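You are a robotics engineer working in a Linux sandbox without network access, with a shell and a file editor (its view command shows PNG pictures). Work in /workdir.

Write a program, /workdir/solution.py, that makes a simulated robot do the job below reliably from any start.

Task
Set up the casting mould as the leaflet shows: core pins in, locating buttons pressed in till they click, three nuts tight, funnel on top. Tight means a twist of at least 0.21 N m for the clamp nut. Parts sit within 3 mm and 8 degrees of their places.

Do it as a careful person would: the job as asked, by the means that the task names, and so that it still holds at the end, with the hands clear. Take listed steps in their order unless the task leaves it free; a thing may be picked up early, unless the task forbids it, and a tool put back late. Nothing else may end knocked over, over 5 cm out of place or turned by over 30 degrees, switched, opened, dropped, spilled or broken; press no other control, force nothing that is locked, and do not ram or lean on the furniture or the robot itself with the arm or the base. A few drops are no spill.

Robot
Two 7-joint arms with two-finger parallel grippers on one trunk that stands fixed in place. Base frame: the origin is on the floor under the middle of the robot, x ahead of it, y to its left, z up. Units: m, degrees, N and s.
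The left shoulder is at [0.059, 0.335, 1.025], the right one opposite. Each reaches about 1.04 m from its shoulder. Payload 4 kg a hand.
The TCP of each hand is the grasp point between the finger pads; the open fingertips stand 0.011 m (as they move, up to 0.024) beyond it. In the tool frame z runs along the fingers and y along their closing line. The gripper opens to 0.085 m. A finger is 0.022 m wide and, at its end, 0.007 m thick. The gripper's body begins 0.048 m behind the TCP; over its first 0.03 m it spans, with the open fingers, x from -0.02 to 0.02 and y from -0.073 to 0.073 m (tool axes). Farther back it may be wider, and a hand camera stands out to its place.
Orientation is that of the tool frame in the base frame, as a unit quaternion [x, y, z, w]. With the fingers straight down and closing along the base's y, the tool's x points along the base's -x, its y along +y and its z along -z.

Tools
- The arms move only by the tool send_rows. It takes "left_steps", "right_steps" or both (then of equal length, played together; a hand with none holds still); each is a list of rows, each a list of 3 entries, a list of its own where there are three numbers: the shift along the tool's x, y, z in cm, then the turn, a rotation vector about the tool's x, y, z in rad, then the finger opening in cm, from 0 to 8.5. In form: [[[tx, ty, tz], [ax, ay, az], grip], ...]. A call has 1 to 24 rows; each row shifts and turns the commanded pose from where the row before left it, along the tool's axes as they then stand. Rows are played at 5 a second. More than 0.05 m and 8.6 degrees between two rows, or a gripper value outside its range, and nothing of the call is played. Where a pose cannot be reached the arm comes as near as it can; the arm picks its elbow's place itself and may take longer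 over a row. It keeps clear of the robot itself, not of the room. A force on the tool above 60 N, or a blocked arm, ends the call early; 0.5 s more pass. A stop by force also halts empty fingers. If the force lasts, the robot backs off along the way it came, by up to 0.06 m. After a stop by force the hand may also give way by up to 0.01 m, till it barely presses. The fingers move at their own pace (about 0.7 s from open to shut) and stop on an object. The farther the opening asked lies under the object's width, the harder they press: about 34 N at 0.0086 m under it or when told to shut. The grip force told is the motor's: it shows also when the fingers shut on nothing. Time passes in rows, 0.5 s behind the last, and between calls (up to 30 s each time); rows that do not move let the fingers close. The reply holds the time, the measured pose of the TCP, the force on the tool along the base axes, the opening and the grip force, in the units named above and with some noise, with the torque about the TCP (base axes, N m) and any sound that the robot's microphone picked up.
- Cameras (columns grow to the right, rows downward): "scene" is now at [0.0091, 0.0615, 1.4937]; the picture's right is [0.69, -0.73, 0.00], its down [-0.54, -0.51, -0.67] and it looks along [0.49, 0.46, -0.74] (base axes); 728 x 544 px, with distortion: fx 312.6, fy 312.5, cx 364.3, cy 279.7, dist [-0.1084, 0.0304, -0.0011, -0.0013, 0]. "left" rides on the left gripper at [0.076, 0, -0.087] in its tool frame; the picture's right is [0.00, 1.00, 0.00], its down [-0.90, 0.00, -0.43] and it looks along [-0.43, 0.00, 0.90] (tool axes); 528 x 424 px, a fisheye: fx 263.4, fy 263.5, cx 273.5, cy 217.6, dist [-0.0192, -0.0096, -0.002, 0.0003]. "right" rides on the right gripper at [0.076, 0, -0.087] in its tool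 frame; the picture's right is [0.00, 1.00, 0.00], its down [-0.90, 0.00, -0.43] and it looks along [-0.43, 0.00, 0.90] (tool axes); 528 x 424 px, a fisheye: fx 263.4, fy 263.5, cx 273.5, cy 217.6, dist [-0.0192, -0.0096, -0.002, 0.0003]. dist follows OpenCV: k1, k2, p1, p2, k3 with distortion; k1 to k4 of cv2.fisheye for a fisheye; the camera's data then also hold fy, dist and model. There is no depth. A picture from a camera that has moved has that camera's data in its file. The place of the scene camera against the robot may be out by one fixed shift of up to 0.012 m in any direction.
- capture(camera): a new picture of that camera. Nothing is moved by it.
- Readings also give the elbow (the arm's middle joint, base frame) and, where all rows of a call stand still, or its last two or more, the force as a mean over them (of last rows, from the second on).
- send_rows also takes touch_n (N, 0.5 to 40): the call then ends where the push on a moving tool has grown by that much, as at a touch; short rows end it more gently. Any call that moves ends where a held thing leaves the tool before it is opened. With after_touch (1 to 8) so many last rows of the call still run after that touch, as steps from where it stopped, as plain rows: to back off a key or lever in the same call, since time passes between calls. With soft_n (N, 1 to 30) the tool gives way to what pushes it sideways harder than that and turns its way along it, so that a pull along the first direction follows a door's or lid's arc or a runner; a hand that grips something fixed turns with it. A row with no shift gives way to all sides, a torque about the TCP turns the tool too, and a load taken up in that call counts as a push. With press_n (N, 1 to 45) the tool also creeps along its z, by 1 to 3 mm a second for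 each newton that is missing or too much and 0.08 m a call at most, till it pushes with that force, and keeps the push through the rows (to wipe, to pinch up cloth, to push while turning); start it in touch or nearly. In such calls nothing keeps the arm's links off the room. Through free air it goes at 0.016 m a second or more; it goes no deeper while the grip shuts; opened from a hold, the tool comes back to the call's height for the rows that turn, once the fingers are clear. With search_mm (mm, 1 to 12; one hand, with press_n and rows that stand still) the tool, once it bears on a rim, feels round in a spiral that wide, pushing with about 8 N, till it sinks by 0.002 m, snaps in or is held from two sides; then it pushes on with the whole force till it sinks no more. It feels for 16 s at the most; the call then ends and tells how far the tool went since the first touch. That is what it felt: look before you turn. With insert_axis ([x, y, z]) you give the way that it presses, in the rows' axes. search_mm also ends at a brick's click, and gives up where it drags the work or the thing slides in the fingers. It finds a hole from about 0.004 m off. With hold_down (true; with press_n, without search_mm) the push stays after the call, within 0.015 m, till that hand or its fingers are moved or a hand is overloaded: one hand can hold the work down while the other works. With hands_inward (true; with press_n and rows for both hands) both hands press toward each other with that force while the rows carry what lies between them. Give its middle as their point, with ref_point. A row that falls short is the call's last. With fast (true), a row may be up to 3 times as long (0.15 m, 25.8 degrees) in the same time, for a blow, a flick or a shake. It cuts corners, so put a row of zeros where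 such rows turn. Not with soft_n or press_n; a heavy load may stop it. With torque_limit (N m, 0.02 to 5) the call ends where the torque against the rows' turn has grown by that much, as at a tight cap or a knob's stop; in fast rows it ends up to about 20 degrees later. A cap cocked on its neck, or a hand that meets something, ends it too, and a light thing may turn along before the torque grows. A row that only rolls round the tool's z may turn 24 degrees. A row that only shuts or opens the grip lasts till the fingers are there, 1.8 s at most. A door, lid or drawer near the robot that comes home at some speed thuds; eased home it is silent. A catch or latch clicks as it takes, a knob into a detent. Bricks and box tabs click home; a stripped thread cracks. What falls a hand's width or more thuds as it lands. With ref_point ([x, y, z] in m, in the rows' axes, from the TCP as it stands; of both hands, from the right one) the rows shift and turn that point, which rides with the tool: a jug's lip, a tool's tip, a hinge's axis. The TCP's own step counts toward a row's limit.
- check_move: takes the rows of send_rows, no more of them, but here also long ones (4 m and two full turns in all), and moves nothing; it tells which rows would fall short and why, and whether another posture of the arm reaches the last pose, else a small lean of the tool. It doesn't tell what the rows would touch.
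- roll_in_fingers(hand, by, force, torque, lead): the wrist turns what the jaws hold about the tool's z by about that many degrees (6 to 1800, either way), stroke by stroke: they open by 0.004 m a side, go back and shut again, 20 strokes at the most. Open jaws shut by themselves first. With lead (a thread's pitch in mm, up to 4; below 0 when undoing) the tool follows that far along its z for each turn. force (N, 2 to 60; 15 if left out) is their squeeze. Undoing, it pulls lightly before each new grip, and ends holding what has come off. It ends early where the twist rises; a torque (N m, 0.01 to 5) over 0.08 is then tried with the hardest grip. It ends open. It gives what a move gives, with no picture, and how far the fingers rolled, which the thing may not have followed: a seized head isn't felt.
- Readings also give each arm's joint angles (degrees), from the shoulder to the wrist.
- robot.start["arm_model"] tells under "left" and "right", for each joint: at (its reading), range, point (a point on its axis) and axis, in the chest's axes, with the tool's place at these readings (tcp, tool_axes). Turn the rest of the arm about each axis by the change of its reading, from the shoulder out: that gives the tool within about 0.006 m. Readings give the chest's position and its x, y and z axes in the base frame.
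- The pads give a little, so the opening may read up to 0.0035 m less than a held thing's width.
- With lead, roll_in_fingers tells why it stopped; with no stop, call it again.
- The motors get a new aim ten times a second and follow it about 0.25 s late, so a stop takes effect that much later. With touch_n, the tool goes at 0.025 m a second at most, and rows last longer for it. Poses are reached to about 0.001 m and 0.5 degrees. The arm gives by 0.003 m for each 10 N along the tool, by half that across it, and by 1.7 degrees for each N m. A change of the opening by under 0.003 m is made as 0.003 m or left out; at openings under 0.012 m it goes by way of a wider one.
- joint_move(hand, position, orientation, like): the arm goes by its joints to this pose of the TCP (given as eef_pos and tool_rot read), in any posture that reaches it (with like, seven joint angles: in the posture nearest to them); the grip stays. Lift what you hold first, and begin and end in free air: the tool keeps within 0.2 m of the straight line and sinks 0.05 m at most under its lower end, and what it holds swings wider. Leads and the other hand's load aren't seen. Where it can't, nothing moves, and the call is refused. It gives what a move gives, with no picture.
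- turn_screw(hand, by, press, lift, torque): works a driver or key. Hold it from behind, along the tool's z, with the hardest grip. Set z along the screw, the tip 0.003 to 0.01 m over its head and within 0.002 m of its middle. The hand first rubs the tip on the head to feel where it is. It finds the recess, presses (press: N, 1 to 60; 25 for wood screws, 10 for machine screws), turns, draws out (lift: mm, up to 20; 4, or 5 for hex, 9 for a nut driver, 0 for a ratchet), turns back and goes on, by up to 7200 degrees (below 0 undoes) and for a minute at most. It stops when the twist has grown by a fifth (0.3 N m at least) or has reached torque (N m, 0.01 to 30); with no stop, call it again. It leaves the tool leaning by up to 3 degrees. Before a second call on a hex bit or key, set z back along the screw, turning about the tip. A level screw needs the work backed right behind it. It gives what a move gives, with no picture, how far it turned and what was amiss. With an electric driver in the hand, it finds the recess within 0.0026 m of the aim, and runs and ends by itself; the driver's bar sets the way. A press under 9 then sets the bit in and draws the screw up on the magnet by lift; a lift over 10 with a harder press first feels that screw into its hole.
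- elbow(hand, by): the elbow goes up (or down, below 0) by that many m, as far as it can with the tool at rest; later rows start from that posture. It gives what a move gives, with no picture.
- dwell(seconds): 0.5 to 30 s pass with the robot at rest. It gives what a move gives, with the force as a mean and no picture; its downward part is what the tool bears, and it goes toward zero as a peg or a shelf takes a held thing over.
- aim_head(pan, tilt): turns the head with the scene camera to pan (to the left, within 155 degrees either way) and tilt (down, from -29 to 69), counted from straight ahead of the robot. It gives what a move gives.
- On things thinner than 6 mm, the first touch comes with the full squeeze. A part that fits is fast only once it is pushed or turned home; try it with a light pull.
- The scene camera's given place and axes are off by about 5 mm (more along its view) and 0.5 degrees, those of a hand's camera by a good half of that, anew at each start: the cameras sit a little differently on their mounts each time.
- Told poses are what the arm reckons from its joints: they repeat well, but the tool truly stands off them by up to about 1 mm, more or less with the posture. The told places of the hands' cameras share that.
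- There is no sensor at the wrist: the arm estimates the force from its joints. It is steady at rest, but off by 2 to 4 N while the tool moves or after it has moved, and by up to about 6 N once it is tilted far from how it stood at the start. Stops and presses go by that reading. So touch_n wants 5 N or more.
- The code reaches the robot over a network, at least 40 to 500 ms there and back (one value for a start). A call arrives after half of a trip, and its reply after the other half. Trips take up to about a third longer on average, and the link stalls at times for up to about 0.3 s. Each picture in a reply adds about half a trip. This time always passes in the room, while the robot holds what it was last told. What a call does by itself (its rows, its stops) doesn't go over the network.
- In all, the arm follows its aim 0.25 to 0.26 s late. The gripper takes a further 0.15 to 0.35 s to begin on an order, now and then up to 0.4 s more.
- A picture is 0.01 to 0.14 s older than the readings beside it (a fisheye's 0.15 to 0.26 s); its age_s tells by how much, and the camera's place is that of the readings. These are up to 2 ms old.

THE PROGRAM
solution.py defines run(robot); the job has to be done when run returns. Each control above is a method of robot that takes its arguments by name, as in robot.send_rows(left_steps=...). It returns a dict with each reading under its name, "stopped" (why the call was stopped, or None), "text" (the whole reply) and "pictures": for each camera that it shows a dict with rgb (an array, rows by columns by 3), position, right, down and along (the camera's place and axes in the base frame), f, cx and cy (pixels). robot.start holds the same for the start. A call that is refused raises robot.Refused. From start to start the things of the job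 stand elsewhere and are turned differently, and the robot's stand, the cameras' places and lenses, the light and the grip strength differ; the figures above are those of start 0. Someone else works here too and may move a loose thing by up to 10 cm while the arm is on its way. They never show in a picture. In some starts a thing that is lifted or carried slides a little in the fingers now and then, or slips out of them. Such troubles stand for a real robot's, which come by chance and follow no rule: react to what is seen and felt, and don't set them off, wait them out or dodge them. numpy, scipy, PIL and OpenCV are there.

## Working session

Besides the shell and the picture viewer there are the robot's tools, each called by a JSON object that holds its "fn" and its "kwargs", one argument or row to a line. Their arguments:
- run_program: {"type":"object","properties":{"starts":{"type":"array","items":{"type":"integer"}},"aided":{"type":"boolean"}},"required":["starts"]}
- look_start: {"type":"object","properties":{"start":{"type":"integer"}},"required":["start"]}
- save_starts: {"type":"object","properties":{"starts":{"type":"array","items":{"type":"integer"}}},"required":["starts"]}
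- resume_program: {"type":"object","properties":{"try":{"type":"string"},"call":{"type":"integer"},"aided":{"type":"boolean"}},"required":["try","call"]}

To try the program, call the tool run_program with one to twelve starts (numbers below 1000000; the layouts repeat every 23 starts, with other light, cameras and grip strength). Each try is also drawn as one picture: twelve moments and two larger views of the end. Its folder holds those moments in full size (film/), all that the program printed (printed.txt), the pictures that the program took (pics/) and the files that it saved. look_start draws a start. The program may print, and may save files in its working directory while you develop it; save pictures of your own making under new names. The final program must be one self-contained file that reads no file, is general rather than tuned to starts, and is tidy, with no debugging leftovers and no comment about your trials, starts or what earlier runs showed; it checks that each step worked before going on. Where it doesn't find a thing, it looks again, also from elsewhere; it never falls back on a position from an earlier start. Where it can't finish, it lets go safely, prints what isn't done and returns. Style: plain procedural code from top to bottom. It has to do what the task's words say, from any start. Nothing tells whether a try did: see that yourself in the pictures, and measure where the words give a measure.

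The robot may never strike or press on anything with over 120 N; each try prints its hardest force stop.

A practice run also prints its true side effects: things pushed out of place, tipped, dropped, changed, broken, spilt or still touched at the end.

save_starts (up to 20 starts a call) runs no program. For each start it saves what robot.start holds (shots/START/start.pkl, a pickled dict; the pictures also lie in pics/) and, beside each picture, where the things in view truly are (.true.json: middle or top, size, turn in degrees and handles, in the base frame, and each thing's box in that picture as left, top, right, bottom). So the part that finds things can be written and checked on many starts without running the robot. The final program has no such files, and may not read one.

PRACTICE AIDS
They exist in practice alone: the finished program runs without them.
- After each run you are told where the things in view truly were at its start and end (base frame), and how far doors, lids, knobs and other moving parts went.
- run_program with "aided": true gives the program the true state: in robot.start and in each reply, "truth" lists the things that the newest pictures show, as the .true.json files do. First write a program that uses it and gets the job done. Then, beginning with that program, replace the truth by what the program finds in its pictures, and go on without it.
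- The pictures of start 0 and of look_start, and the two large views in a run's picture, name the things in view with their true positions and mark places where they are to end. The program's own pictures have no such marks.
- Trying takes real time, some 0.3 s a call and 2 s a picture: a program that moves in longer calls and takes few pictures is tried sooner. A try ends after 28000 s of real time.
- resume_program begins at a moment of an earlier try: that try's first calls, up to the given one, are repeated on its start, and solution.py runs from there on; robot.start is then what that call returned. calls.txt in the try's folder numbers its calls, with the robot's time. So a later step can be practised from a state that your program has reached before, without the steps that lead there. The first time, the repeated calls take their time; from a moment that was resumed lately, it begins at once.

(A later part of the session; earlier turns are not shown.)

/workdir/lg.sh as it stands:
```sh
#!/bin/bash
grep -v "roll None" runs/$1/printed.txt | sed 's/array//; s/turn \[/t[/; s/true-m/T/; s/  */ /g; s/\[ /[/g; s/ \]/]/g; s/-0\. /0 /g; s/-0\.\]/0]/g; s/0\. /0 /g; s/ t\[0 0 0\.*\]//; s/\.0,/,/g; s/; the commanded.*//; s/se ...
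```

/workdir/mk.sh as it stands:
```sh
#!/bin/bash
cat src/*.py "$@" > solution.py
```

```bash
cd /workdir && (python3 t_plan.py $(seq 0 2 22) > v/p0.txt 2>&1 & python3 t_plan.py $(seq 1 2 22) > v/p1.txt 2>&1; wait); cat v/p0.txt v/p1.txt | cut -c1-330
```

```text
== 0 1 | low Lse0(0.0) | pin Lse0(0.0) ,Lse0(0.7) ,Lse0(0.0) | but Lla0/330(1.1) Lst30(0.0) Lse0(0.2) ,Lla0/180(0.5) Lst30(0.1) Lse0(0.2) ,Lla0/0(0.1) Lst30(0.1) Lse0(0.2) | upp Lse0(0.0) | pla Lse0(0.5) | nut Lse10(0.4) ,Lse-10(0.2) ,Lse0(0.0) | fun Lse0(0.1) 5s
== 2 2 | low Rse-10(0.2) | pin Lst-40(1.3) Rse0(0.0) ,Rse0(0.1) ,Rse0(0.1) | but Lst30(0.4) Rse0(0.2) ,Rst30(0.4) Rse0(0.2) ,Rse0(0.2) | upp Rse-20(0.5) | pla Lst-10a(2.3) Rse0(0.7) | nut Rse0(0.3) ,Rse0(0.0) ,Rse0(0.1) | fun Rse0(0.3) 8s
== 4 2 | low Rse-10(0.2) | pin Rse0(0.1) ,Rse0(0.0) ,Rse0(0.3) | but Rla0/0(0.5) Rst30(0.7) Rse0(0.2) ,Rst30(0.7) Rse0(0.2) ,Rla0/180(0.4) Rst30(0.6) Rse0(0.2) | upp Rse-20(0.5) | pla Lst-30a(2.8) Rse0(0.7) | nut Rse0(0.0) ,Rse0(0.2) ,Rse0(0.0) | fun Rse0(0.2) 11s
== 6 2 | low Rse10(0.2) | pin Rse0(0.1) ,Rse0(0.0) ,Rse0(0.1) | but Rst25(0.9) Rse0(0.3) ,Lla0/135(1.7) Rst30(0.8) Rse0(0.2) ,Rst25(0.7) Rse0(0.2) | upp Rse-20(0.5) | pla Lst-20a(2.5) Rse0(0.7) | nut Rse0(0.2) ,Rse-10(0.2) ,Rse0(0.0) | fun Rse0(0.1) 11s
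== 8 2 | low Rse-10(0.2) | pin Rse-20(1.1) ,Rse0(0.1) ,Rse0(0.0) | but FAIL [-329.29 -155.39] ,Rst30(1.2) Rse0(0.2) ,Rst30(0.6) Rse0(0.2) | upp Rse-20(0.5) | pla Lst0a(2.2) Rse0(0.7) | nut Rse0(0.0) ,Rse-10(0.2) ,Rse10(0.2) | fun Rse0(0.1) 7s
== 10 2 | low Rse-10(0.2) | pin Rse0(0.0) ,Rse0(0.1) ,Rse0(0.0) | but Lst25(1.2) Rse0(0.2) ,Rst30(0.5) Rse0(0.2) ,Rst30(0.6) Rse0(0.2) | upp Rse-20(0.5) | pla Lst-10a(2.2) Rse0(0.7) | nut Rse0(0.0) ,Rse0(0.0) ,Rse10(0.4) | fun Rse20(0.5) 7s
== 12 2 | low Rse-10(0.2) | pin Lst30(1.1) Rse0(0.0) ,Rse-20(1.1) ,Rse0(0.0) | but Lla0/45(1.5) Rst30(0.8) Rse0(0.2) ,Rst30(0.6) Rse0(0.2) ,Lst30(0.6) Rse0(0.2) | upp Rse-20(0.5) | pla Lst-10a(2.3) Rse0(0.7) | nut Rse10(0.3) ,Rse0(0.0) ,Rse0(0.0) | fun Rse0(0.1) 12s
== 14 2 | low Rse-10(0.2) | pin Rse0(0.1) ,Rse0(0.0) ,Rse0(0.1) | but Rla-45/330(2.1) Lst30(0.4) Rse0(0.2) ,Lst30(0.4) Rse0(0.2) ,Lst25(1.2) Rse0(0.2) | upp Rse-20(0.5) | pla Lst0a(2.1) Rse0(0.7) | nut Rse0(0.1) ,Rse0(0.1) ,Rse10(0.2) | fun Rse0(0.1) 10s
== 16 2 | low Rse-10(0.2) | pin Rse-20(1.0) ,Rse0(0.1) ,Rse0(0.2) | but Lst30(0.6) Rse0(0.2) ,Rst30(0.4) Rse0(0.2) ,Rst30(0.5) Rse0(0.2) | upp Rse-20(0.5) | pla Lst-10a(2.3) Rse0(0.7) | nut Rse0(0.0) ,Rse-10(0.3) ,Rse0(0.0) | fun Rse0(0.1) 7s
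== 18 2 | low Rse-10(0.2) | pin Rse0(0.0) ,Rse0(0.2) ,Rse-10(0.3) | but Rst30(0.2) Rse0(0.2) ,Rst25(0.3) Rse0(0.2) ,Rst30(0.2) Rse0(0.2) | upp Rse-20(0.5) | pla Rst-50a(3.2) Rse0(0.7) | nut Rse0(0.0) ,Rse0(0.1) ,Rse10(0.2) | fun Rse0(0.1) 7s
== 20 2 | low Rse-10(0.2) | pin Rse-20(1.1) ,Rse0(0.0) ,Rse0(0.0) | but Lst30(0.6) Rse0(0.2) ,Lst30(0.5) Rse0(0.2) | upp Rse-20(0.5) | pla Lst20a(2.5) Rse0(0.7) | nut Rse-10(0.2) ,Rse0(0.1) ,Rse0(0.0) | fun Rse0(0.1) 6s
== 22 1 | low Lse0(0.0) | pin Lse0(0.7) ,Lse0(0.0) ,Lse0(0.0) | but Lla0/0(0.1) Lst30(0.1) Lse0(0.2) ,Lla0/165(0.5) Lst30(0.2) Lse0(0.2) ,Lla0/0(0.1) Lst30(0.2) Lse0(0.2) | upp Lse0(0.0) | pla Lse0(0.5) | nut Lse0(0.2) ,Lse20(0.5) ,Lse20(0.4) | fun Lse0(0.1) 6s
== 1 1 | low Rse0(0.0) | pin Rse10(0.2) ,Rse0(0.0) ,Rse10(0.2) | but Rst30(0.0) Rse0(0.2) ,Rst30(0.3) Rse0(0.2) ,Rla0/0(0.2) Rst30(0.0) Rse0(0.2) | upp Rse0(0.0) | pla Rse10a(1.1) | nut Rse0(0.0) ,Rse0(0.2) ,Rse10(0.3) | fun Rse0(0.1) 4s
== 3 2 | low Rse-10(0.2) | pin Rse0(0.1) ,Rse0(0.1) ,Rse0(0.1) | but Rst25(1.0) Rse0(0.2) ,Rst30(0.8) Rse0(0.2) ,Rst30(0.6) Rse0(0.2) | upp Rse-20(0.5) | pla Lst-20a(2.5) Rse0(0.7) | nut Rse0(0.0) ,Rse0(0.0) ,Rse-20(0.4) | fun Rse0(0.1) 6s
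== 5 2 | low Rse-10(0.2) | pin Rse0(0.1) ,Rse-20(1.1) ,Rse0(0.0) | but Lla-15/60(3.1) Rst30(0.9) Rse0(0.2) ,Lst30(0.5) Rse0(0.2) ,Rst30(0.6) Rse0(0.2) | upp Rse-20(0.5) | pla Lst-10a(2.3) Rse0(0.7) | nut Rse0(0.0) ,Rse10(0.3) ,Rse0(0.0) | fun Rse0(0.1) 10s
== 7 2 | low Rse-10(0.2) | pin Rse0(0.0) ,Rse0(0.1) ,Rse0(0.0) | but Rst30(0.6) Rse0(0.2) ,Rst30(0.5) Rse0(0.2) ,Rla0/165(0.8) Rst30(0.7) Rse0(0.2) | upp Rse-20(0.5) | pla Lst-10a(2.3) Rse0(0.7) | nut Rse10(0.2) ,Rse10(0.3) ,Rse0(0.0) | fun Rse0(0.1) 11s
== 9 2 | low Rse-10(0.2) | pin Rse0(0.1) ,Rse-20(1.1) ,Rse0(0.0) | but Rla0/60(1.8) Rst30(0.9) Rse0(0.3) ,Lla0/60(1.7) Rst30(0.9) Rse0(0.2) ,Lla0/0(0.7) Lst25(0.9) Rse0(0.5) | upp Rse-20(0.5) | pla Lse-10a(1.3) | nut Rse0(0.1) ,Rse10(0.2) ,Rse0(0.0) | fun Rse0(0.1) 16s
== 11 2 | low Rse-10(0.2) | pin Rse0(0.1) ,Rse0(0.0) ,Rse-10(0.2) | but Lst30(0.6) Rse0(0.2) ,Rst30(0.4) Rse0(0.2) ,Rla0/330(1.3) Rst30(0.6) Rse0(0.2) | upp Rse-20(0.5) | pla Lst-30a(2.7) Rse0a(0.7) | nut Rse20(0.5) ,Rse0(0.0) ,Rse0(0.0) | fun Rse10(0.3) 10s
== 13 2 | low Rse-10(0.2) | pin Rse0(0.0) ,Rse0(0.1) ,Rse0(0.0) | but Lst30(0.4) Rse0(0.2) ,Lla0/30(1.5) Lst30(0.7) Rse0(0.2) ,Rst30(0.6) Rse0(0.2) | upp Rse-20(0.5) | pla Lst-10a(2.3) Rse0(0.7) | nut Rse0(0.0) ,Rse10(0.3) ,Rse-10(0.2) | fun Rse0(0.1) 11s
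== 15 2 | low Rse-10(0.2) | pin Rse0(0.0) ,Rse0(0.0) ,Rse0(0.1) | but Rse0(0.2) ,Lla0/210(1.8) Lst30(0.7) Rse0(0.3) ,Rla-15/0(1.0) Lst30(0.8) Rse0(0.3) | upp Rse-20(0.5) | pla Lst-30a(2.7) Rse0a(0.7) | nut Rse10(0.2) ,Rse-10(0.2) ,Rse0(0.0) | fun Rse0(0.1) 13s
== 17 1 | low Rse0(0.0) | pin Rse0(0.1) ,Rse0(0.1) ,Rse0(0.3) | but Rst25(0.4) Rse0(0.2) ,Rst30(0.2) Rse0(0.2) ,Rla0/15(0.4) Rst30(0.0) Rse0(0.2) | upp Rse0(0.0) | pla Rse0(0.5) | nut Rse0(0.0) ,Rse0(0.0) ,Rse10(0.3) | fun Rse0(0.1) 5s
== 19 2 | low Rse-10(0.2) | pin Rse0(0.0) ,Rse0(0.0) ,Rse0(0.1) | but Rla0/210(1.1) Rst30(0.7) Rse0(0.2) ,Rla0/0(0.6) Rst30(0.7) Rse0(0.2) | upp Rse-20(0.5) | pla Lst0(1.8) Rse0a(0.7) | nut Rse0(0.0) ,Rse0(0.0) ,Rse0(0.0) | fun Rse10(0.3) 12s
== 21 2 | low Rse-10(0.2) | pin Rse0(0.0) ,Rse0(0.0) ,Rse0(0.1) | but Rst30(0.7) Rse0(0.2) ,Rst30(0.8) Rse0(0.2) ,Rla0/0(0.6) Rst30(0.6) Rse0(0.2) | upp Rse-20(0.5) | pla Lst-10a(2.3) Rse0(0.7) | nut Rse0(0.0) ,Rse0(0.1) ,Rse20(0.4) | fun Rse0(0.1) 10s
```

```bash
cd /workdir && cat > e17.py <<'E'

_install2=install
def install(kind,index):
    if kind in('lower','upper','plate'): _install2(kind,index)
E
./mk.sh devtail.py e17.py; python3 -c "exec(open('solution.py').read())"
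```

```text
(no output)
```

{"fn": "run_program", "kwargs": {
  "starts": [1,3,18,22,9,11],
  "aided": true
}}

```text
start 1: the program ran to its end; ended at 824 s after 524 calls; force stops 0; side effects: none; picture: runs/030_start1/film.png
truly, at the start (base frame, m): mould table middle [0.39, -0.535, 0.907], turned 180.0 degrees; lower mould half middle [0.56, -0.435, 0.878], turned -160.0 degrees; core pin middle [0.759, -0.408, 0.882], turned 125.0 degrees; core pin middle [0.273, -0.516, 0.882], turned 97.0 degrees; core pin middle [0.247, -0.388, 0.882], turned -159.0 degrees; upper mould half middle [0.57, -0.613, 0.878], turned 165.0 degrees; clamp plate middle [0.778, -0.555, 0.874], turned -119.0 degrees; pouring funnel middle [0.304, -0.694, 0.893], turned -89.0 degrees; locating button middle [0.692, -0.435, 0.877], turned -77.0 degrees; locating button middle [0.243, -0.444, 0.877], turned -144.0 degrees; locating button middle [0.281, -0.45, 0.877], turned -90.0 degrees; clamp nut middle [0.42, -0.653, 0.877], turned -180.0 degrees; clamp nut middle [0.289, -0.408, 0.877], turned 178.0 degrees; clamp nut middle [0.344, -0.839, 0.877], turned 74.0 degrees; top drawer middle [0.53, -0.543, 0.738], slid to 0.0 (shut 0.0, open 0.445); leaflet middle [0.6, -0.801, 1.003], turned 180.0 degrees
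truly, at the end (base frame, m): mould table middle [0.39, -0.535, 0.907], turned 180.0 degrees; lower mould half middle [0.39, -0.536, 0.892], turned 180.0 degrees; core pin middle [0.759, -0.408, 0.882], turned 125.0 degrees; core pin middle [0.273, -0.516, 0.882], turned 97.0 degrees; core pin middle [0.247, -0.388, 0.882], turned -159.0 degrees; upper mould half middle [0.568, -0.616, 0.878], turned 165.0 degrees; clamp plate middle [0.379, -0.529, 0.904], turned 60.0 degrees; pouring funnel middle [0.304, -0.694, 0.893], turned -89.0 degrees; locating button middle [0.692, -0.435, 0.877], turned -77.0 degrees; locating button middle [0.243, -0.444, 0.877], turned -144.0 degrees; locating button middle [0.281, -0.45, 0.877], turned -90.0 degrees; clamp nut middle [0.42, -0.653, 0.877], turned -180.0 degrees; clamp nut middle [0.289, -0.408, 0.877], turned 178.0 degrees; clamp nut middle [0.344, -0.839, 0.877], turned 74.0 degrees; leaflet middle [0.6, -0.801, 1.003], turned 180.0 degrees
truly, parts that move: top drawer slides from 0 (shut) to 445 (open) mm: 0 at the start, 0 to 0 on the way, 0 at the end; second drawer slides from 0 (shut) to 445 (open) mm: 0 at the start, 0 to 0 on the way, 0 at the end
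, -3.1])]
  p94 slid upper 0.81 was 0.82 [ 0.3 -0.1 -0.8] turn [-0.2  0.1 -0.3] true-m [ 0.5 -1.4  1.3] yaw 60.0 tilt 0 sq6.6
  p95 slid upper 0.77 was 0.77 [ 0.1 -0.1 -0.6] turn [-0.2  0.3 -0.1] true-m [ 0.4 -1.3  1.1] yaw 60.0 tilt 0 sq6.9
  p95 over upper 0.85 [ 0.4 -0.5 47.5] turn [  -0.4   -0.  -120.2]  
  p95 down 44.2 [array([-0.6, -0.6, -2.7])]
  p96 slid upper 0.81 was 0.83 [ 0.2 -0.3 -1. ] turn [ 0.   0.  -0.2] true-m [-0.3 -1.   0.9] yaw 60.0 tilt 0 sq6.9
  p97 slid upper 0.77 was 0.78 [ 0.2 -0.1 -0.9] turn [ 0.2  0.2 -0.4] true-m [-0.1 -0.7  0.8] yaw 60.0 tilt 0 sq7.2
  p97 over upper 0.85 [-0.2  0.1 47.8] turn [  -0.3   -0.  -120.1]  
  p97 down 43.7 [array([ 0.3,  0.1, -3.1])]
  p98 slid upper 0.81 was 0.82 [ 0.3 -0.4 -0.5] turn [-0.1  0.4 -0.2] true-m [ 0.  -0.5  0.8] yaw 61.0 tilt 0 sq7.1
  p99 slid upper 0.76 was 0.77 [ 0.5  0.3 -1.1] turn [ 0.1  0.2 -0.3] true-m [-0.4 -1.2  0.9] yaw 61.0 tilt 0 sq6.6
  p99 over upper 0.85 [-0.4 -0.2 48.1] turn [-0.3 -0.  -0.2]  
  p99 down 38.3 [array([-0.7,  0.4, -0.5])]
  p100 slid upper 0.78 was 0.37 [0.4 0.6 1.9] turn [-1.4  5.4 -0.3] true-m [0.2 1.2 0.7] yaw 179.0 tilt 6 sq5.6
upper 1: the upper does not go over the studs
  p102 mould table 0.51 [-0.2  0.3  0. ] turn [-0.  -0.  -0.3] true-m [ 0.4 -0.1  0.2] yaw -180.0 tilt 0 
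  p103 sits upper 0.40 [-1.  -1.8 -9.6] turn [-3.5  2.2  0.3] true-m [179.3 -79.3 -20.2] yaw 165.0 tilt 0 
[saved plate0 at t=762.90]
  p104 plan plate 0.85 [ 766.2 -547.7  873.8]  ('seat', 'right', [240.0, -10.0, 0.0, 0.045], 0, '1.1') true-m [11.8 -7.3  0.2] yaw -119.0 tilt 0 t=767
  p105 mould table 0.40 [ 0.7  0.2 -0. ] turn [ 0. -0. -0.] true-m [-0.3 -0.4  0.2] yaw -180.0 tilt 0 
  p106 hover plate 0.87 [-0.4 -1.2  0. ] turn [ 0.  -0.   0.1] true-m [12.3 -6.1  0.2] yaw -119.0 tilt 0 
  p107 hand plate 0.83 [ 1.1 -1.3  0. ] turn [-0.  -0.  -0.6] true-m [12.2 -5.8  0.2] yaw -119.0 tilt 0 sq-0.0 w22.0
  p108 slid plate 0.87 was 0.87 [ 0.3  0.  -0. ] turn [ 0.1  0.2 -0. ] true-m [-11.9   5.4   0.4] yaw 60.0 tilt 0 sq-0.0
  p108 over plate 0.83 [ 0.3  0.1 31.6] turn [  0.   -0.1 120.1]  
  p108 down 7.5 [array([-0.7, -1.1, -1.1])]
  p109 slid plate 0.79 was 0.68 [ 0.  -0.4 -2.9] turn [ 2.5 -3.5  0. ] true-m [-11.6   6.1  -0.6] yaw 60.0 tilt 5 sq-0.0
  p109 over plate 0.79 [0.2 0.5 6.9] turn [0.5 0.4 0. ]  
  p109 down -7.9 [array([-1.5,  1.4,  0.6])]
  p110 sits plate 0.78 [ -0.   -0.7 -13. ] turn [-0.6  0.2 -0.1] true-m [-11.3   6.4  -2.8] yaw 60.0 tilt 0 
The mould is set up.

start 3: the program ran to its end; ended at 2111 s after 1462 calls; force stops 0; side effects: none; picture: runs/030_start3/film.png
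truly, at the start (base frame, m): mould table middle [0.619, -0.138, 0.907], turned -135.0 degrees; lower mould half middle [0.668, 0.053, 0.878], turned -115.0 degrees; core pin middle [0.421, -0.1, 0.882], turned -109.0 degrees; core pin middle [0.534, -0.24, 0.882], turned 147.0 degrees; core pin middle [0.459, -0.142, 0.882], turned -40.0 degrees; upper mould half middle [0.801, -0.065, 0.878], turned -150.0 degrees; clamp plate middle [0.844, 0.147, 0.874], turned -32.0 degrees; pouring funnel middle [0.626, -0.295, 0.893], turned -136.0 degrees; locating button middle [0.524, -0.199, 0.877], turned 41.0 degrees; locating button middle [0.577, -0.252, 0.877], turned -119.0 degrees; locating button middle [0.486, -0.173, 0.877], turned 83.0 degrees; clamp nut middle [0.692, -0.267, 0.877], turned -99.0 degrees; clamp nut middle [0.715, -0.354, 0.877], turned -141.0 degrees; clamp nut middle [0.781, -0.41, 0.877], turned 64.0 degrees
truly, at the end (base frame, m): mould table middle [0.619, -0.138, 0.907], turned -135.0 degrees; lower mould half middle [0.619, -0.137, 0.892], turned -135.0 degrees; core pin middle [0.421, -0.1, 0.882], turned -109.0 degrees; core pin middle [0.534, -0.24, 0.882], turned 147.0 degrees; core pin middle [0.459, -0.142, 0.882], turned -40.0 degrees; upper mould half middle [0.801, -0.068, 0.878], turned -151.0 degrees; clamp plate middle [0.623, -0.125, 0.904], turned -15.0 degrees; pouring funnel middle [0.626, -0.295, 0.893], turned -136.0 degrees; locating button middle [0.524, -0.199, 0.877], turned 41.0 degrees; locating button middle [0.577, -0.252, 0.877], turned -119.0 degrees; locating button middle [0.486, -0.173, 0.877], turned 83.0 degrees; clamp nut middle [0.692, -0.267, 0.877], turned -99.0 degrees; clamp nut middle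 [0.715, -0.354, 0.877], turned -141.0 degrees; clamp nut middle [0.781, -0.41, 0.877], turned 64.0 degrees; fan setting middle [0.305, -0.517, 0.807], turned -135.0 degrees
truly, parts that move: top drawer slides from 0 (shut) to 445 (open) mm: 0 at the start, 0 to 0 on the way, 0 at the end; second drawer slides from 0 (shut) to 445 (open) mm: 0 at the start, 0 to 0 on the way, 0 at the end
. ] turn [ 0.  -0.   0.2] true-m [-0.6  1.6 -0.1] yaw -150.0 tilt 0 
  p276 hand upper 0.86 [ 1.2 -1.3 -0. ] turn [-0.  0. -1.] true-m [-0.8  0.9 -0.1] yaw -150.0 tilt 0 sq8.9 w55.3
  p277 slid upper 0.69 was 0.67 [ 0.9  0.3 -2.1] turn [-0.1 -1.3  0.4] true-m [-0.3  0.1  1.5] yaw 105.0 tilt 0 sq6.9
  p277 over upper 0.86 [-0.1  0.4 48.1] turn [  -0.     0.1 -119.9]  
  p277 down 41.7 [array([-3.7, -0.4, -2.9])]
  p278 slid upper 0.74 was 0.71 [ 0.5  0.3 -1.2] turn [-1.5 -0.2  0. ] true-m [ 0.1 -0.1  2. ] yaw 105.0 tilt 2 sq7.2
  p279 slid upper 0.67 was 0.66 [ 0.5 -0.4 -0.1] turn [ 0.1 -0.2  0.1] true-m [-0.1  0.4  1.8] yaw 105.0 tilt 2 sq7.1
  p279 over upper 0.74 [ 0.4  0.2 47.6] turn [  -0.7   -0.2 -120.1]  
  p279 down 36.4 [array([-1.6,  1.4, -2.3])]
  p280 slid upper 0.74 was 0.58 [0.1 0.2 0.9] turn [-0.1  2.4  0. ] true-m [0.1 0.7 1.3] yaw 105.0 tilt 4 sq7.5
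  p281 slid upper 0.67 was 0.66 [ 0.  -0.3  0. ] turn [-0.1  0.1 -0.1] true-m [-0.1  0.4  1. ] yaw 105.0 tilt 3 sq7.9
upper 1: the upper does not go over the studs
  p283 mould table 0.62 [ 0.5  0.6 -0. ] turn [-0.   0.   0.3] true-m [ 0.  -0.4 -0.1] yaw -135.0 tilt 0 
  p284 sits upper 0.39 [  1.3  -0.1 -15.4] turn [-2.3 -2.   0. ] true-m [180.7  69.7 -14.6] yaw -151.0 tilt 0 
[saved plate0 at t=2011.10]
  p285 plan plate 0.89 [837.9 135.8 874.1]  ('stand', 'left', [120.0, -20.0, 0.0, 0.045], 60, '2.4') true-m [ 6.1 11.2 -0.1] yaw -32.0 tilt 0 t=2026
  p286 hover plate 0.88 [-0.3 -0.1  0. ] turn [-0.  -0.   0.1] true-m [ 6.4 11.3 -0.1] yaw -32.0 tilt 0 
  p287 hand plate 0.85 [-0.2 -0.4  0. ] turn [ 0.  -0.  -0.1] true-m [ 6.6 10.6 -0.1] yaw -32.0 tilt 0 sq-0.0 w22.0
  p288 plan plate 0.88 [628.2  77.6 874.1]  ('seat', 'right', [390.0, 0.0, -1.0, 0.0], 120, '0.3') true-m [  5.8 -11.6  -0.1] yaw -150.0 tilt 0 t=2049
  p289 mould table 0.59 [-0.7 -0.2 -0. ] turn [ 0.  -0.  -0.2] true-m [ 0.7 -0.2 -0.1] yaw -135.0 tilt 0 
  p290 hover plate 0.86 [-0.2 -0.3 -0. ] turn [-0.   0.  -0.1] true-m [  6.  -11.3  -0.1] yaw -150.0 tilt 0 
  p291 hand plate 0.82 [ 0.   0.8 -0. ] turn [-0.   0.   0.3] true-m [  6.  -12.1  -0.1] yaw -150.0 tilt 0 sq0.0 w15.7
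  p292 slid plate 0.85 was 0.85 [-0.2  0.2 -0.4] turn [-0.1  0.1  0. ] true-m [ 3.7 13.2  0.5] yaw -15.0 tilt 0 sq0.0
  p292 over plate 0.82 [-0.1 -0.1 32.2] turn [  0.3   0.2 119.9]  
  p292 down -8.6 [array([-1.2,  0.8, -1. ])]
  p293 sits plate 0.79 [  1.3   0.5 -14.6] turn [-0.3 -1.2  0.2] true-m [ 3.5 12.3 -1.5] yaw -15.0 tilt 0 
The mould is set up.

start 18: the program ran to its end; ended at 172 s after 68 calls; force stops 0; side effects: none; picture: runs/030_start18/film.png
truly, at the start (base frame, m): mould table middle [0.619, -0.138, 0.907], turned -135.0 degrees; lower mould half middle [0.668, 0.053, 0.878], turned -115.0 degrees; core pin middle [0.524, 0.0, 0.888], turned -135.0 degrees; core pin middle [0.48, -0.128, 0.882], turned -135.0 degrees; core pin middle [0.72, -0.188, 0.882], turned 18.0 degrees; upper mould half middle [0.801, -0.065, 0.878], turned -150.0 degrees; clamp plate middle [0.905, 0.112, 0.874], turned 18.0 degrees; pouring funnel middle [0.541, -0.257, 0.893], turned -83.0 degrees; locating button middle [0.428, -0.14, 0.877], turned 101.0 degrees; locating button middle [0.478, -0.183, 0.877], turned 174.0 degrees; locating button middle [0.397, -0.106, 0.877], turned -23.0 degrees; clamp nut middle [0.686, -0.232, 0.877], turned -28.0 degrees; clamp nut middle [0.723, -0.307, 0.877], turned 87.0 degrees; clamp nut middle [0.731, -0.405, 0.877], turned 42.0 degrees; fan setting middle [0.305, -0.517, 0.807], turned -135.0 degrees
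truly, at the end (base frame, m): mould table middle [0.619, -0.138, 0.907], turned -135.0 degrees; lower mould half middle [0.668, 0.053, 0.878], turned -115.0 degrees; core pin middle [0.524, 0.0, 0.888], turned -135.0 degrees; core pin middle [0.48, -0.128, 0.882], turned -135.0 degrees; core pin middle [0.72, -0.188, 0.882], turned 18.0 degrees; upper mould half middle [0.801, -0.065, 0.878], turned -150.0 degrees; clamp plate middle [0.905, 0.112, 0.874], turned 18.0 degrees; pouring funnel middle [0.541, -0.257, 0.893], turned -83.0 degrees; locating button middle [0.428, -0.14, 0.877], turned 101.0 degrees; locating button middle [0.478, -0.183, 0.877], turned 174.0 degrees; locating button middle [0.397, -0.106, 0.877], turned -23.0 degrees; clamp nut middle [0.686, -0.232, 0.877], turned -28.0 degrees; clamp nut middle [0.723, -0.307, 0.877], turned 87.0 degrees; clamp nut middle [0.731, -0.405, 0.877], turned 42.0 degrees; fan setting middle [0.305, -0.517, 0.807], turned -135.0 degrees
truly, parts that move: top drawer slides from 0 (shut) to 445 (open) mm: 0 at the start, 0 to 0 on the way, 0 at the end
Not done: lower 1, pin 1, pin 2, pin 3, button 1, button 2, button 3, upper 1, plate 1, nut 1, nut 2, nut 3, funnel 1 (no clear way for the left hand)

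start 22: the program ran to its end; ended at 472 s after 311 calls; force stops 0; side effects: none; picture: runs/030_start22/film.png
truly, at the start (base frame, m): mould table middle [0.535, 0.39, 0.907], turned -90.0 degrees; lower mould half middle [0.435, 0.56, 0.878], turned -70.0 degrees; core pin middle [0.343, 0.421, 0.882], turned -126.0 degrees; core pin middle [0.516, 0.279, 0.882], turned 46.0 degrees; core pin middle [0.388, 0.25, 0.882], turned 68.0 degrees; upper mould half middle [0.613, 0.57, 0.878], turned -105.0 degrees; clamp plate middle [0.433, 0.73, 0.874], turned -87.0 degrees; pouring funnel middle [0.653, 0.341, 0.893], turned -84.0 degrees; locating button middle [0.346, 0.723, 0.877], turned -92.0 degrees; locating button middle [0.428, 0.288, 0.877], turned -37.0 degrees; locating button middle [0.619, 0.255, 0.877], turned 167.0 degrees; clamp nut middle [0.73, 0.304, 0.877], turned 48.0 degrees; clamp nut middle [0.818, 0.334, 0.877], turned -10.0 degrees; clamp nut middle [0.801, 0.248, 0.877], turned -68.0 degrees; fan setting middle [0.581, -0.1, 0.807], turned -90.0 degrees
truly, at the end (base frame, m): mould table middle [0.535, 0.39, 0.907], turned -90.0 degrees; lower mould half middle [0.535, 0.39, 0.892], turned 150.0 degrees; core pin middle [0.343, 0.421, 0.882], turned -126.0 degrees; core pin middle [0.516, 0.279, 0.882], turned 46.0 degrees; core pin middle [0.388, 0.25, 0.882], turned 68.0 degrees; upper mould half middle [0.614, 0.57, 0.878], turned -105.0 degrees; clamp plate middle [0.548, 0.391, 0.904], turned -90.0 degrees; pouring funnel middle [0.653, 0.341, 0.893], turned -84.0 degrees; locating button middle [0.346, 0.723, 0.877], turned -92.0 degrees; locating button middle [0.428, 0.288, 0.877], turned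 -37.0 degrees; locating button middle [0.619, 0.255, 0.877], turned 167.0 degrees; clamp nut middle [0.73, 0.304, 0.877], turned 48.0 degrees; clamp nut middle [0.818, 0.334, 0.877], turned -10.0 degrees; clamp nut middle [0.801, 0.248, 0.877], turned -68.0 degrees
truly, parts that move: top drawer slides from 0 (shut) to 445 (open) mm: 0 at the start, 0 to 0 on the way, 0 at the end; second drawer slides from 0 (shut) to 445 (open) mm: 0 at the start, 0 to 0 on the way, 0 at the end
[ 1.5 -0.   0.3] yaw 150.0 tilt 2 sq6.1
  p48 over upper 0.79 [ 0.2 -0.7 48.2] turn [  -2.4   -1.3 -119.7]  
  p48 down 44.3 [array([-1.6,  0.5, -2.8])]
  p49 slid upper 0.78 was 0.77 [0.2 0.2 0.5] turn [ 0.2 -0.2 -0.2] true-m [ 1.  -0.1 -0.1] yaw 150.0 tilt 2 sq6.2
  p50 slid upper 0.80 was 0.80 [ 0.1 -0.1  0.1] turn [ 0.2 -0.1 -0.1] true-m [ 1.6 -0.4  0.6] yaw 150.0 tilt 2 sq6.0
  p50 over upper 0.79 [-0.3  0.7 48.1] turn [  -2.3   -1.6 -120.2]  
  p50 down 44.7 [array([-2. , -0.9, -1.8])]
  p51 slid upper 0.79 was 0.78 [ 0.  -0.1  0. ] turn [ 0.6  0.1 -0.1] true-m [ 0.9 -0.4  0.2] yaw 150.0 tilt 2 sq6.1
  p52 slid upper 0.80 was 0.80 [ 0.3 -0.3  0.1] turn [ 0.5 -0.  -0.1] true-m [ 1.2 -0.3 -0.1] yaw 150.0 tilt 2 sq6.2
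  p52 over upper 0.79 [-0.1  0.1 47.9] turn [  -2.1   -1.4 -120. ]  
  p52 down 44.4 [array([ 0.1,  0.2, -3.7])]
  p53 slid upper 0.79 was 0.77 [ 0.4 -0.2  0.2] turn [ 0.5 -0.3 -0.2] true-m [ 1.1 -0.  -0.7] yaw 151.0 tilt 1 sq6.1
  p54 slid upper 0.80 was 0.80 [ 0.1 -0.5 -0.2] turn [ 0.5 -0.2 -0.1] true-m [1.1 0.1 0.4] yaw 151.0 tilt 1 sq6.1
  p54 over upper 0.79 [-0.2  0.2 48. ] turn [  -2.5   -1.3 -119.9]  
  p54 down 44.6 [array([-1.8,  0.6, -1.1])]
  p55 slid upper 0.81 was 0.79 [ 0.2  0.  -0. ] turn [ 0.6 -0.2 -0.2] true-m [0.6 0.1 0.1] yaw 149.0 tilt 2 sq6.2
upper 1: the upper does not go over the studs
  p57 mould table 0.61 [ 0.4 -0.4 -0. ] turn [ 0. -0. -0.] true-m [-0.3  0.4 -0.2] yaw -90.0 tilt 0 
  p58 sits upper 0.33 [  0.5   0.3 -15.2] turn [ 0.2 -1.1 -0. ] true-m [ 78.2 180.1 -15. ] yaw -105.0 tilt 0 
  p59 sits upper 0.38 [  1.9   0.2 -12.4] turn [3.2 1.8 0.4] true-m [ 76.8 180.3 -17.8] yaw -105.0 tilt 0 
[saved plate0 at t=419.20]
  p60 plan plate 0.89 [418.4 729.2 874.2]  ('seat', 'left', [150.0, 0.0, -1.0, 0.0], 120, '0.0') true-m [14.6  0.8 -0.2] yaw -87.0 tilt 0 t=423
  p61 mould table 0.61 [-0.8  0.   0. ] turn [ 0.  -0.  -0.2] true-m [ 0.5  0.4 -0.2] yaw -90.0 tilt 0 
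  p62 hover plate 0.84 [-0.   0.1  0. ] turn [0. 0. 0.] true-m [14.6  0.6 -0.2] yaw -87.0 tilt 0 
  p63 hand plate 0.77 [-0.7 -0.2  0. ] turn [-0.   0.  -0.3] true-m [14.3  0.8 -0.2] yaw -87.0 tilt 0 sq-0.0 w15.5
  p64 slid plate 0.84 was 0.84 [-0.  0. -0.] turn [ 0.  0. -0.] true-m [13.8  0.3 -0.6] yaw -90.0 tilt 1 sq-0.0
  p64 over plate 0.77 [-0.1  0.6 32.4] turn [-0.1  0.2 -0.1]  
  p64 down -8.9 [array([-1.9,  0.6, -0.3])]
  p65 sits plate 0.78 [  0.1   1.  -14. ] turn [-0.  -1.2  0.2] true-m [13.4  0.4 -2.1] yaw -90.0 tilt 0 
The mould is set up.

start 9: the program ran to its end; ended at 177 s after 67 calls; force stops 0; side effects: none; picture: runs/030_start9/film.png
truly, at the start (base frame, m): mould table middle [0.599, -0.121, 0.907], turned -134.0 degrees; lower mould half middle [0.668, 0.053, 0.878], turned -115.0 degrees; core pin middle [0.435, -0.112, 0.882], turned -11.0 degrees; core pin middle [0.49, -0.001, 0.882], turned 38.0 degrees; core pin middle [0.396, -0.078, 0.882], turned 83.0 degrees; upper mould half middle [0.801, -0.065, 0.878], turned -150.0 degrees; clamp plate middle [0.787, 0.21, 0.874], turned 36.0 degrees; pouring funnel middle [0.641, -0.261, 0.893], turned -135.0 degrees; locating button middle [0.679, -0.223, 0.877], turned 141.0 degrees; locating button middle [0.428, -0.054, 0.877], turned 86.0 degrees; locating button middle [0.487, -0.172, 0.877], turned -127.0 degrees; clamp nut middle [0.723, -0.308, 0.877], turned -26.0 degrees; clamp nut middle [0.75, -0.389, 0.877], turned -34.0 degrees; clamp nut middle [0.663, -0.342, 0.877], turned 92.0 degrees
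truly, at the end (base frame, m): mould table middle [0.599, -0.121, 0.907], turned -134.0 degrees; lower mould half middle [0.668, 0.053, 0.878], turned -115.0 degrees; core pin middle [0.435, -0.112, 0.882], turned -11.0 degrees; core pin middle [0.49, -0.001, 0.882], turned 38.0 degrees; core pin middle [0.396, -0.078, 0.882], turned 83.0 degrees; upper mould half middle [0.801, -0.065, 0.878], turned -150.0 degrees; clamp plate middle [0.787, 0.21, 0.874], turned 36.0 degrees; pouring funnel middle [0.641, -0.261, 0.893], turned -135.0 degrees; locating button middle [0.679, -0.223, 0.877], turned 141.0 degrees; locating button middle [0.428, -0.054, 0.877], turned 86.0 degrees; locating button middle [0.487, -0.172, 0.877], turned -127.0 degrees; clamp nut middle [0.723, -0.308, 0.877], turned -26.0 degrees; clamp nut middle [0.75, -0.389, 0.877], turned -34.0 degrees; clamp nut middle [0.663, -0.342, 0.877], turned 92.0 degrees; fan setting middle [0.305, -0.517, 0.807], turned -135.0 degrees
truly, parts that move: top drawer slides from 0 (shut) to 445 (open) mm: 0 at the start, 0 to 0 on the way, 0 at the end
Not done: lower 1, pin 1, pin 2, pin 3, button 1, button 2, button 3, upper 1, plate 1, nut 1, nut 2, nut 3, funnel 1 (no clear way for the left hand)

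start 11: the program ran to its end; ended at 188 s after 68 calls; force stops 0; side effects: none; picture: runs/030_start11/film.png
truly, at the start (base frame, m): mould table middle [0.595, -0.132, 0.907], turned -140.0 degrees; lower mould half middle [0.668, 0.053, 0.878], turned -115.0 degrees; core pin middle [0.441, -0.151, 0.882], turned -96.0 degrees; core pin middle [0.587, -0.302, 0.882], turned -105.0 degrees; core pin middle [0.733, -0.209, 0.882], turned 124.0 degrees; upper mould half middle [0.801, -0.066, 0.878], turned -150.0 degrees; clamp plate middle [0.859, 0.135, 0.874], turned -129.0 degrees; pouring funnel middle [0.739, -0.413, 0.893], turned 121.0 degrees; locating button middle [0.412, -0.076, 0.877], turned 40.0 degrees; locating button middle [0.418, -0.122, 0.877], turned -138.0 degrees; locating button middle [0.518, 0.025, 0.877], turned 141.0 degrees; clamp nut middle [0.788, -0.354, 0.877], turned -133.0 degrees; clamp nut middle [0.635, -0.322, 0.877], turned 172.0 degrees; clamp nut middle [0.688, -0.243, 0.877], turned -160.0 degrees
truly, at the end (base frame, m): mould table middle [0.595, -0.132, 0.907], turned -140.0 degrees; lower mould half middle [0.668, 0.053, 0.878], turned -115.0 degrees; core pin middle [0.441, -0.151, 0.882], turned -96.0 degrees; core pin middle [0.587, -0.302, 0.882], turned -105.0 degrees; core pin middle [0.733, -0.209, 0.882], turned 124.0 degrees; upper mould half middle [0.801, -0.066, 0.878], turned -150.0 degrees; clamp plate middle [0.859, 0.135, 0.874], turned -129.0 degrees; pouring funnel middle [0.739, -0.413, 0.893], turned 121.0 degrees; locating button middle [0.412, -0.076, 0.877], turned 40.0 degrees; locating button middle [0.418, -0.122, 0.877], turned -138.0 degrees; locating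 button middle [0.518, 0.025, 0.877], turned 141.0 degrees; clamp nut middle [0.788, -0.354, 0.877], turned -133.0 degrees; clamp nut middle [0.635, -0.322, 0.877], turned 172.0 degrees; clamp nut middle [0.688, -0.243, 0.877], turned -160.0 degrees; fan setting middle [0.305, -0.517, 0.807], turned -135.0 degrees
truly, parts that move: top drawer slides from 0 (shut) to 445 (open) mm: 0 at the start, 0 to 0 on the way, 0 at the end
Not done: lower 1, pin 1, pin 2, pin 3, button 1, button 2, button 3, upper 1, plate 1, nut 1, nut 2, nut 3, funnel 1 (no clear way for the left hand)
```

```bash
cd /workdir; for s in 1 22; do ./lg.sh 030_start$s | grep -v "hover\|mould table" | cut -c1-125 | head -24; done;  ./lg.sh 030_start3 | grep -v "hover\|mould table" | cut -c1-125 | head -16; for s in 1 3 22; do ./lg.sh 030_start$s | grep " hand [lu]" | awk '{print $3,$(NF-1),$NF}' | tr '\n' ';'; echo; done
```

```text
 p10 felt -1.2
top 0.8698 [299.9 293.3] ra0.81 lo0.81 up0.90 pl0.93 ta0.73 fu0.79 nu0.72 nu0.71 nu0.71 pi0.85 pi0.85 pi0.82 bu0.44 bu0.39 bu
[saved lower0 at t=116.60]
 p17 plan lower 0.83 [523.3 -409.2 877.8] ('seat', 'right', [150, 0, -1, 0.0], 120, '0.0') T [-0.3 0.2 0.2] yaw -161.0 tilt 0
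 p20 hand lower 0.79 [-0.2 -1.1 0.] t[0 0 -0.5] T [0.5 0.6 0.2] yaw -162.0 tilt 0 sq2.5 w58.3
 p21 slid lower 0.81 was 0.76 [0 -0.3 -0.7] t[0.2 0.2 0] T [0.4 -0.6 1.] yaw 61.0 tilt 0 sq3.1
 p21 over lower 0.81 [0.2 0.9 63.6] t[0.4 0.1 -120.4] 
 p21 down 56.8 [([0.3, -0.8, -3.1])]
 p22 slid lower 0.81 was 0.81 [0 0.1 0.1] t[0.3 0.5 0.1] T [0.1 -1.3 0.4] yaw 59.0 tilt 1 sq2.7
 p23 slid lower 0.81 was 0.80 [0.2 0 0.6] t[0.2 0.5 0.1] T [0.6 -1.3 1.2] yaw 59.0 tilt 0 sq2.9
 p23 over lower 0.81 [-0.2 -0.3 64.] t[0 0.2 -119.8] 
 p23 down 56.3 [([-0.4, -0.3, -2.4])]
 p24 slid lower 0.81 was 0.79 [0.2 0 0] t[0.6 1.1 0.1] T [-0.1 -1.4 1.3] yaw 60.0 tilt 2 sq2.7
 p25 slid lower 0.82 was 0.79 [0.2 -0.3 0.3] t[0.7 1. 0.1] T [-0.4 -1.2 0.4] yaw 60.0 tilt 1 sq2.8
 p25 over lower 0.82 [-0.2 0 63.6] t[-1.1 1.4 -120.1] 
 p25 down 52.3 [([2.1, 1.5, -2.2])]
 p26 slid lower 0.81 was 0.67 [0.3 -0.2 0.4] t[1. 2.4 0.3] T [0.5 -1.1 0.5] yaw 60.0 tilt 5 sq2.9
 p27 slid lower 0.82 was 0.81 [-0.1 0.5 -0.3] t[0.2 0.1 -0.2] T [0.6 -1.3 0.7] yaw 60.0 tilt 3 sq2.7
lower 1: the lower does not go over the studs
 p30 sits lower 0.02 [0 0.7 48.4] t[1.2 0.6 0] T [134. 124.2 -62.1] yaw -162.0 tilt 0 
 p31 sits lower 0.02 [1.2 1.1 45.2] t[1.4 0.1 -0.2] T [132.8 123.8 -59.] yaw -162.0 tilt 0 
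 p32 plan lower 0.84 [523.4 -410.3 877.8] ('seat', 'right', [380, 0, -1, 0.0], 0, '0.1') T [0.6 0.3 0.2] yaw -162.0 tilt 0 t=
 p35 hand lower 0.76 [-1. 1.1 0] t[0 0 -0.1] T [1.7 -0.8 0.2] yaw -162.0 tilt 0 sq2.9 w58.0
 p36 slid lower 0.82 was 0.81 [0.5 0.1 -1.2] t[0.9 0.1 -0.1] T [-0.1 -1.9 1.6] yaw 180.0 tilt 0 sq2.3
 p10 felt -1.2
top 0.8702 [304.6 295.2] ra0.82 lo0.84 up0.92 pl0.92 ta0.71 fu0.89 nu0.78 nu0.75 nu0.74 pi0.88 pi0.87 pi0.82 bu0.58 bu0.39 bu
[saved lower0 at t=106.00]
 p13 plan lower 0.86 [435.2 560 878.2] ('seat', 'left', [150, 0, -1, 0.0], 120, '0.0') T [-0.2 0 -0.2] yaw -70.0 tilt 0 t=117
 p16 hand lower 0.79 [-0.7 -0.6 0.] t[0 0 0.1] T [0.5 0 -0.2] yaw -70.0 tilt 0 sq2.5 w58.7
 p17 slid lower 0.81 was 0.80 [-0.3 -0.2 -0.2] t[0.1 0.2 0] T [0.7 0.1 0.1] yaw -90.0 tilt 0 sq2.8
 p17 over lower 0.79 [-0.1 -0.2 63.8] t[-0.2 0 0.] 
 p17 down 55.5 [([-2.1, 0.5, -2.2])]
 p18 slid lower 0.82 was 0.76 [-0.1 0.3 -0.2] t[-1.2 1.1 0.1] T [1.2 -0.3 0.4] yaw -90.0 tilt 4 sq2.6
 p19 slid lower 0.81 was 0.81 [-0.3 -0.1 0.3] t[0.1 0.2 -0.2] T [0.9 0.3 -0.7] yaw -90.0 tilt 2 sq2.6
 p19 over lower 0.82 [-0.3 0.5 63.7] t[-1.4 1. 0.2] 
 p19 down 55.0 [([-1.3, 1.5, -2.])]
 p20 slid lower 0.81 was 0.79 [0.2 0.3 0.6] t[-0.9 0.4 -0.1] T [0.6 0.4 0.1] yaw -90.0 tilt 3 sq2.8
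 p21 slid lower 0.81 was 0.78 [0.1 0 0.8] t[-0.9 0.5 -0.1] T [0.6 -0.4 -0.1] yaw -90.0 tilt 2 sq2.7
 p21 over lower 0.82 [-0.3 0.1 64.2] t[-1.5 0.7 -0.2] 
 p21 down 54.2 [([-1.9, 2.6, -2.6])]
 p22 slid lower 0.81 was 0.71 [0.1 0.2 0.9] t[-1.5 0.8 -0.1] T [1.1 0.3 -0.5] yaw -90.0 tilt 4 sq2.7
 p23 slid lower 0.81 was 0.80 [-0.2 0.2 -0.3] t[0.2 0.4 -0.1] T [0.6 0.2 -0.6] yaw -90.0 tilt 3 sq2.8
lower 1: the lower does not go over the studs
 p26 sits lower 0.01 [-0.1 1.2 57.7] t[1.6 0.5 0.] T [-100.2 168.1 -71.9] yaw -70.0 tilt 0 
 p27 sits lower 0.01 [1.1 1.1 64.9] t[0.9 0.8 -0.1] T [-101.3 168.2 -79.1] yaw -70.0 tilt 0 
 p28 plan lower 0.85 [433.6 559.3 878.2] ('seat', 'left', [80, 0, 1, 0.0], 0, '0.1') T [0.4 -0.3 -0.2] yaw -70.0 tilt 0 t=206
 p31 hand lower 0.75 [0.1 -0.3 0.] t[0 0 -0.1] T [-0.8 -0.2 -0.2] yaw -70.0 tilt 0 sq2.8 w58.1
 p32 slid lower 0.79 was 0.80 [0 -0.2 0.] t[0.2 -0.3 0.1] T [0.7 0.5 -0.4] yaw 150.0 tilt 0 sq2.4
 p17 felt 0.2
top 0.8701 [304. 297.1] ra0.81 lo0.81 up0.92 pl0.92 ta0.70 fu0.74 nu0.77 nu0.75 nu0.61 pi0.86 pi0.86 pi0.84 bu0.56 bu0.45 bu0
[saved lower0 at t=193.40]
 p20 plan lower 0.83 [668.9 53.7 878.1] ('seat', 'right', [270, -10, -1, 0.0], 120, '0.2') T [-0.9 -0.7 -0.1] yaw -115.0 tilt
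 p23 hand lower 0.78 [1.2 -0.2 0] T [-0.8 0.4 -0.1] yaw -115.0 tilt 0 sq4.3 w58.4
 p24 slid lower 0.83 was 0.83 [0 0.5 -0.4] t[0.3 0 -0.1] T [0.2 0.2 0.4] yaw 105.0 tilt 0 sq3.8
 p24 over lower 0.78 [0.2 0.5 64.] t[0 -0.1 -120.1] 
 p24 down 59.1 [([-3.4, 0.3, -2.9])]
 p25 slid lower 0.84 was 0.84 [-0.2 0.5 -0.3] t[0.4 0 0] T [0.4 0.1 0.9] yaw 105.0 tilt 1 sq3.9
 p26 slid lower 0.84 was 0.84 [-0.1 0.5 -0.5] t[0.4 0.1 -0.1] T [-0.2 0 0.6] yaw 105.0 tilt 1 sq3.9
 p26 over lower 0.78 [0.4 -0.1 64.2] t[-0.4 0 -119.7] 
 p26 down 57.6 [([-1.5, 1.2, -3.3])]
 p27 slid lower 0.84 was 0.84 [-0.1 0.2 -0.3] t[0.2 0 0] T [-0.1 0.3 0.7] yaw 106.0 tilt 1 sq3.8
 p28 slid lower 0.83 was 0.83 [-0.3 0.4 -0.6] t[0.2 0.1 -0.1] T [0.5 -0.4 1.] yaw 106.0 tilt 1 sq3.8
 p28 over lower 0.78 [-0.1 -0.2 63.8] t[-0.3 -0.1 -120.1] 
 p28 down 58.6 [([-0.7, 0.1, -1.4])]
lower sq2.5 w58.3;lower sq2.9 w58.0;lower sq2.7 w58.3;lower sq3.4 w58.3;upper sq7.1 w54.9;
lower sq4.3 w58.4;lower sq4.3 w58.1;lower sq4.3 w58.1;lower sq3.8 w58.1;lower sq4.2 w58.1;lower sq3.8 w58.1;lower sq3.9 w58.1;lower sq4.4 w58.1;lower sq4.9 w58.1;lower sq3.8 w58.1;lower sq4.5 w58.1;lower sq3.9 w58.4;upper sq8.9 w55.3;
lower sq2.5 w58.7;lower sq2.8 w58.1;upper sq6.0 w55.1;
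```

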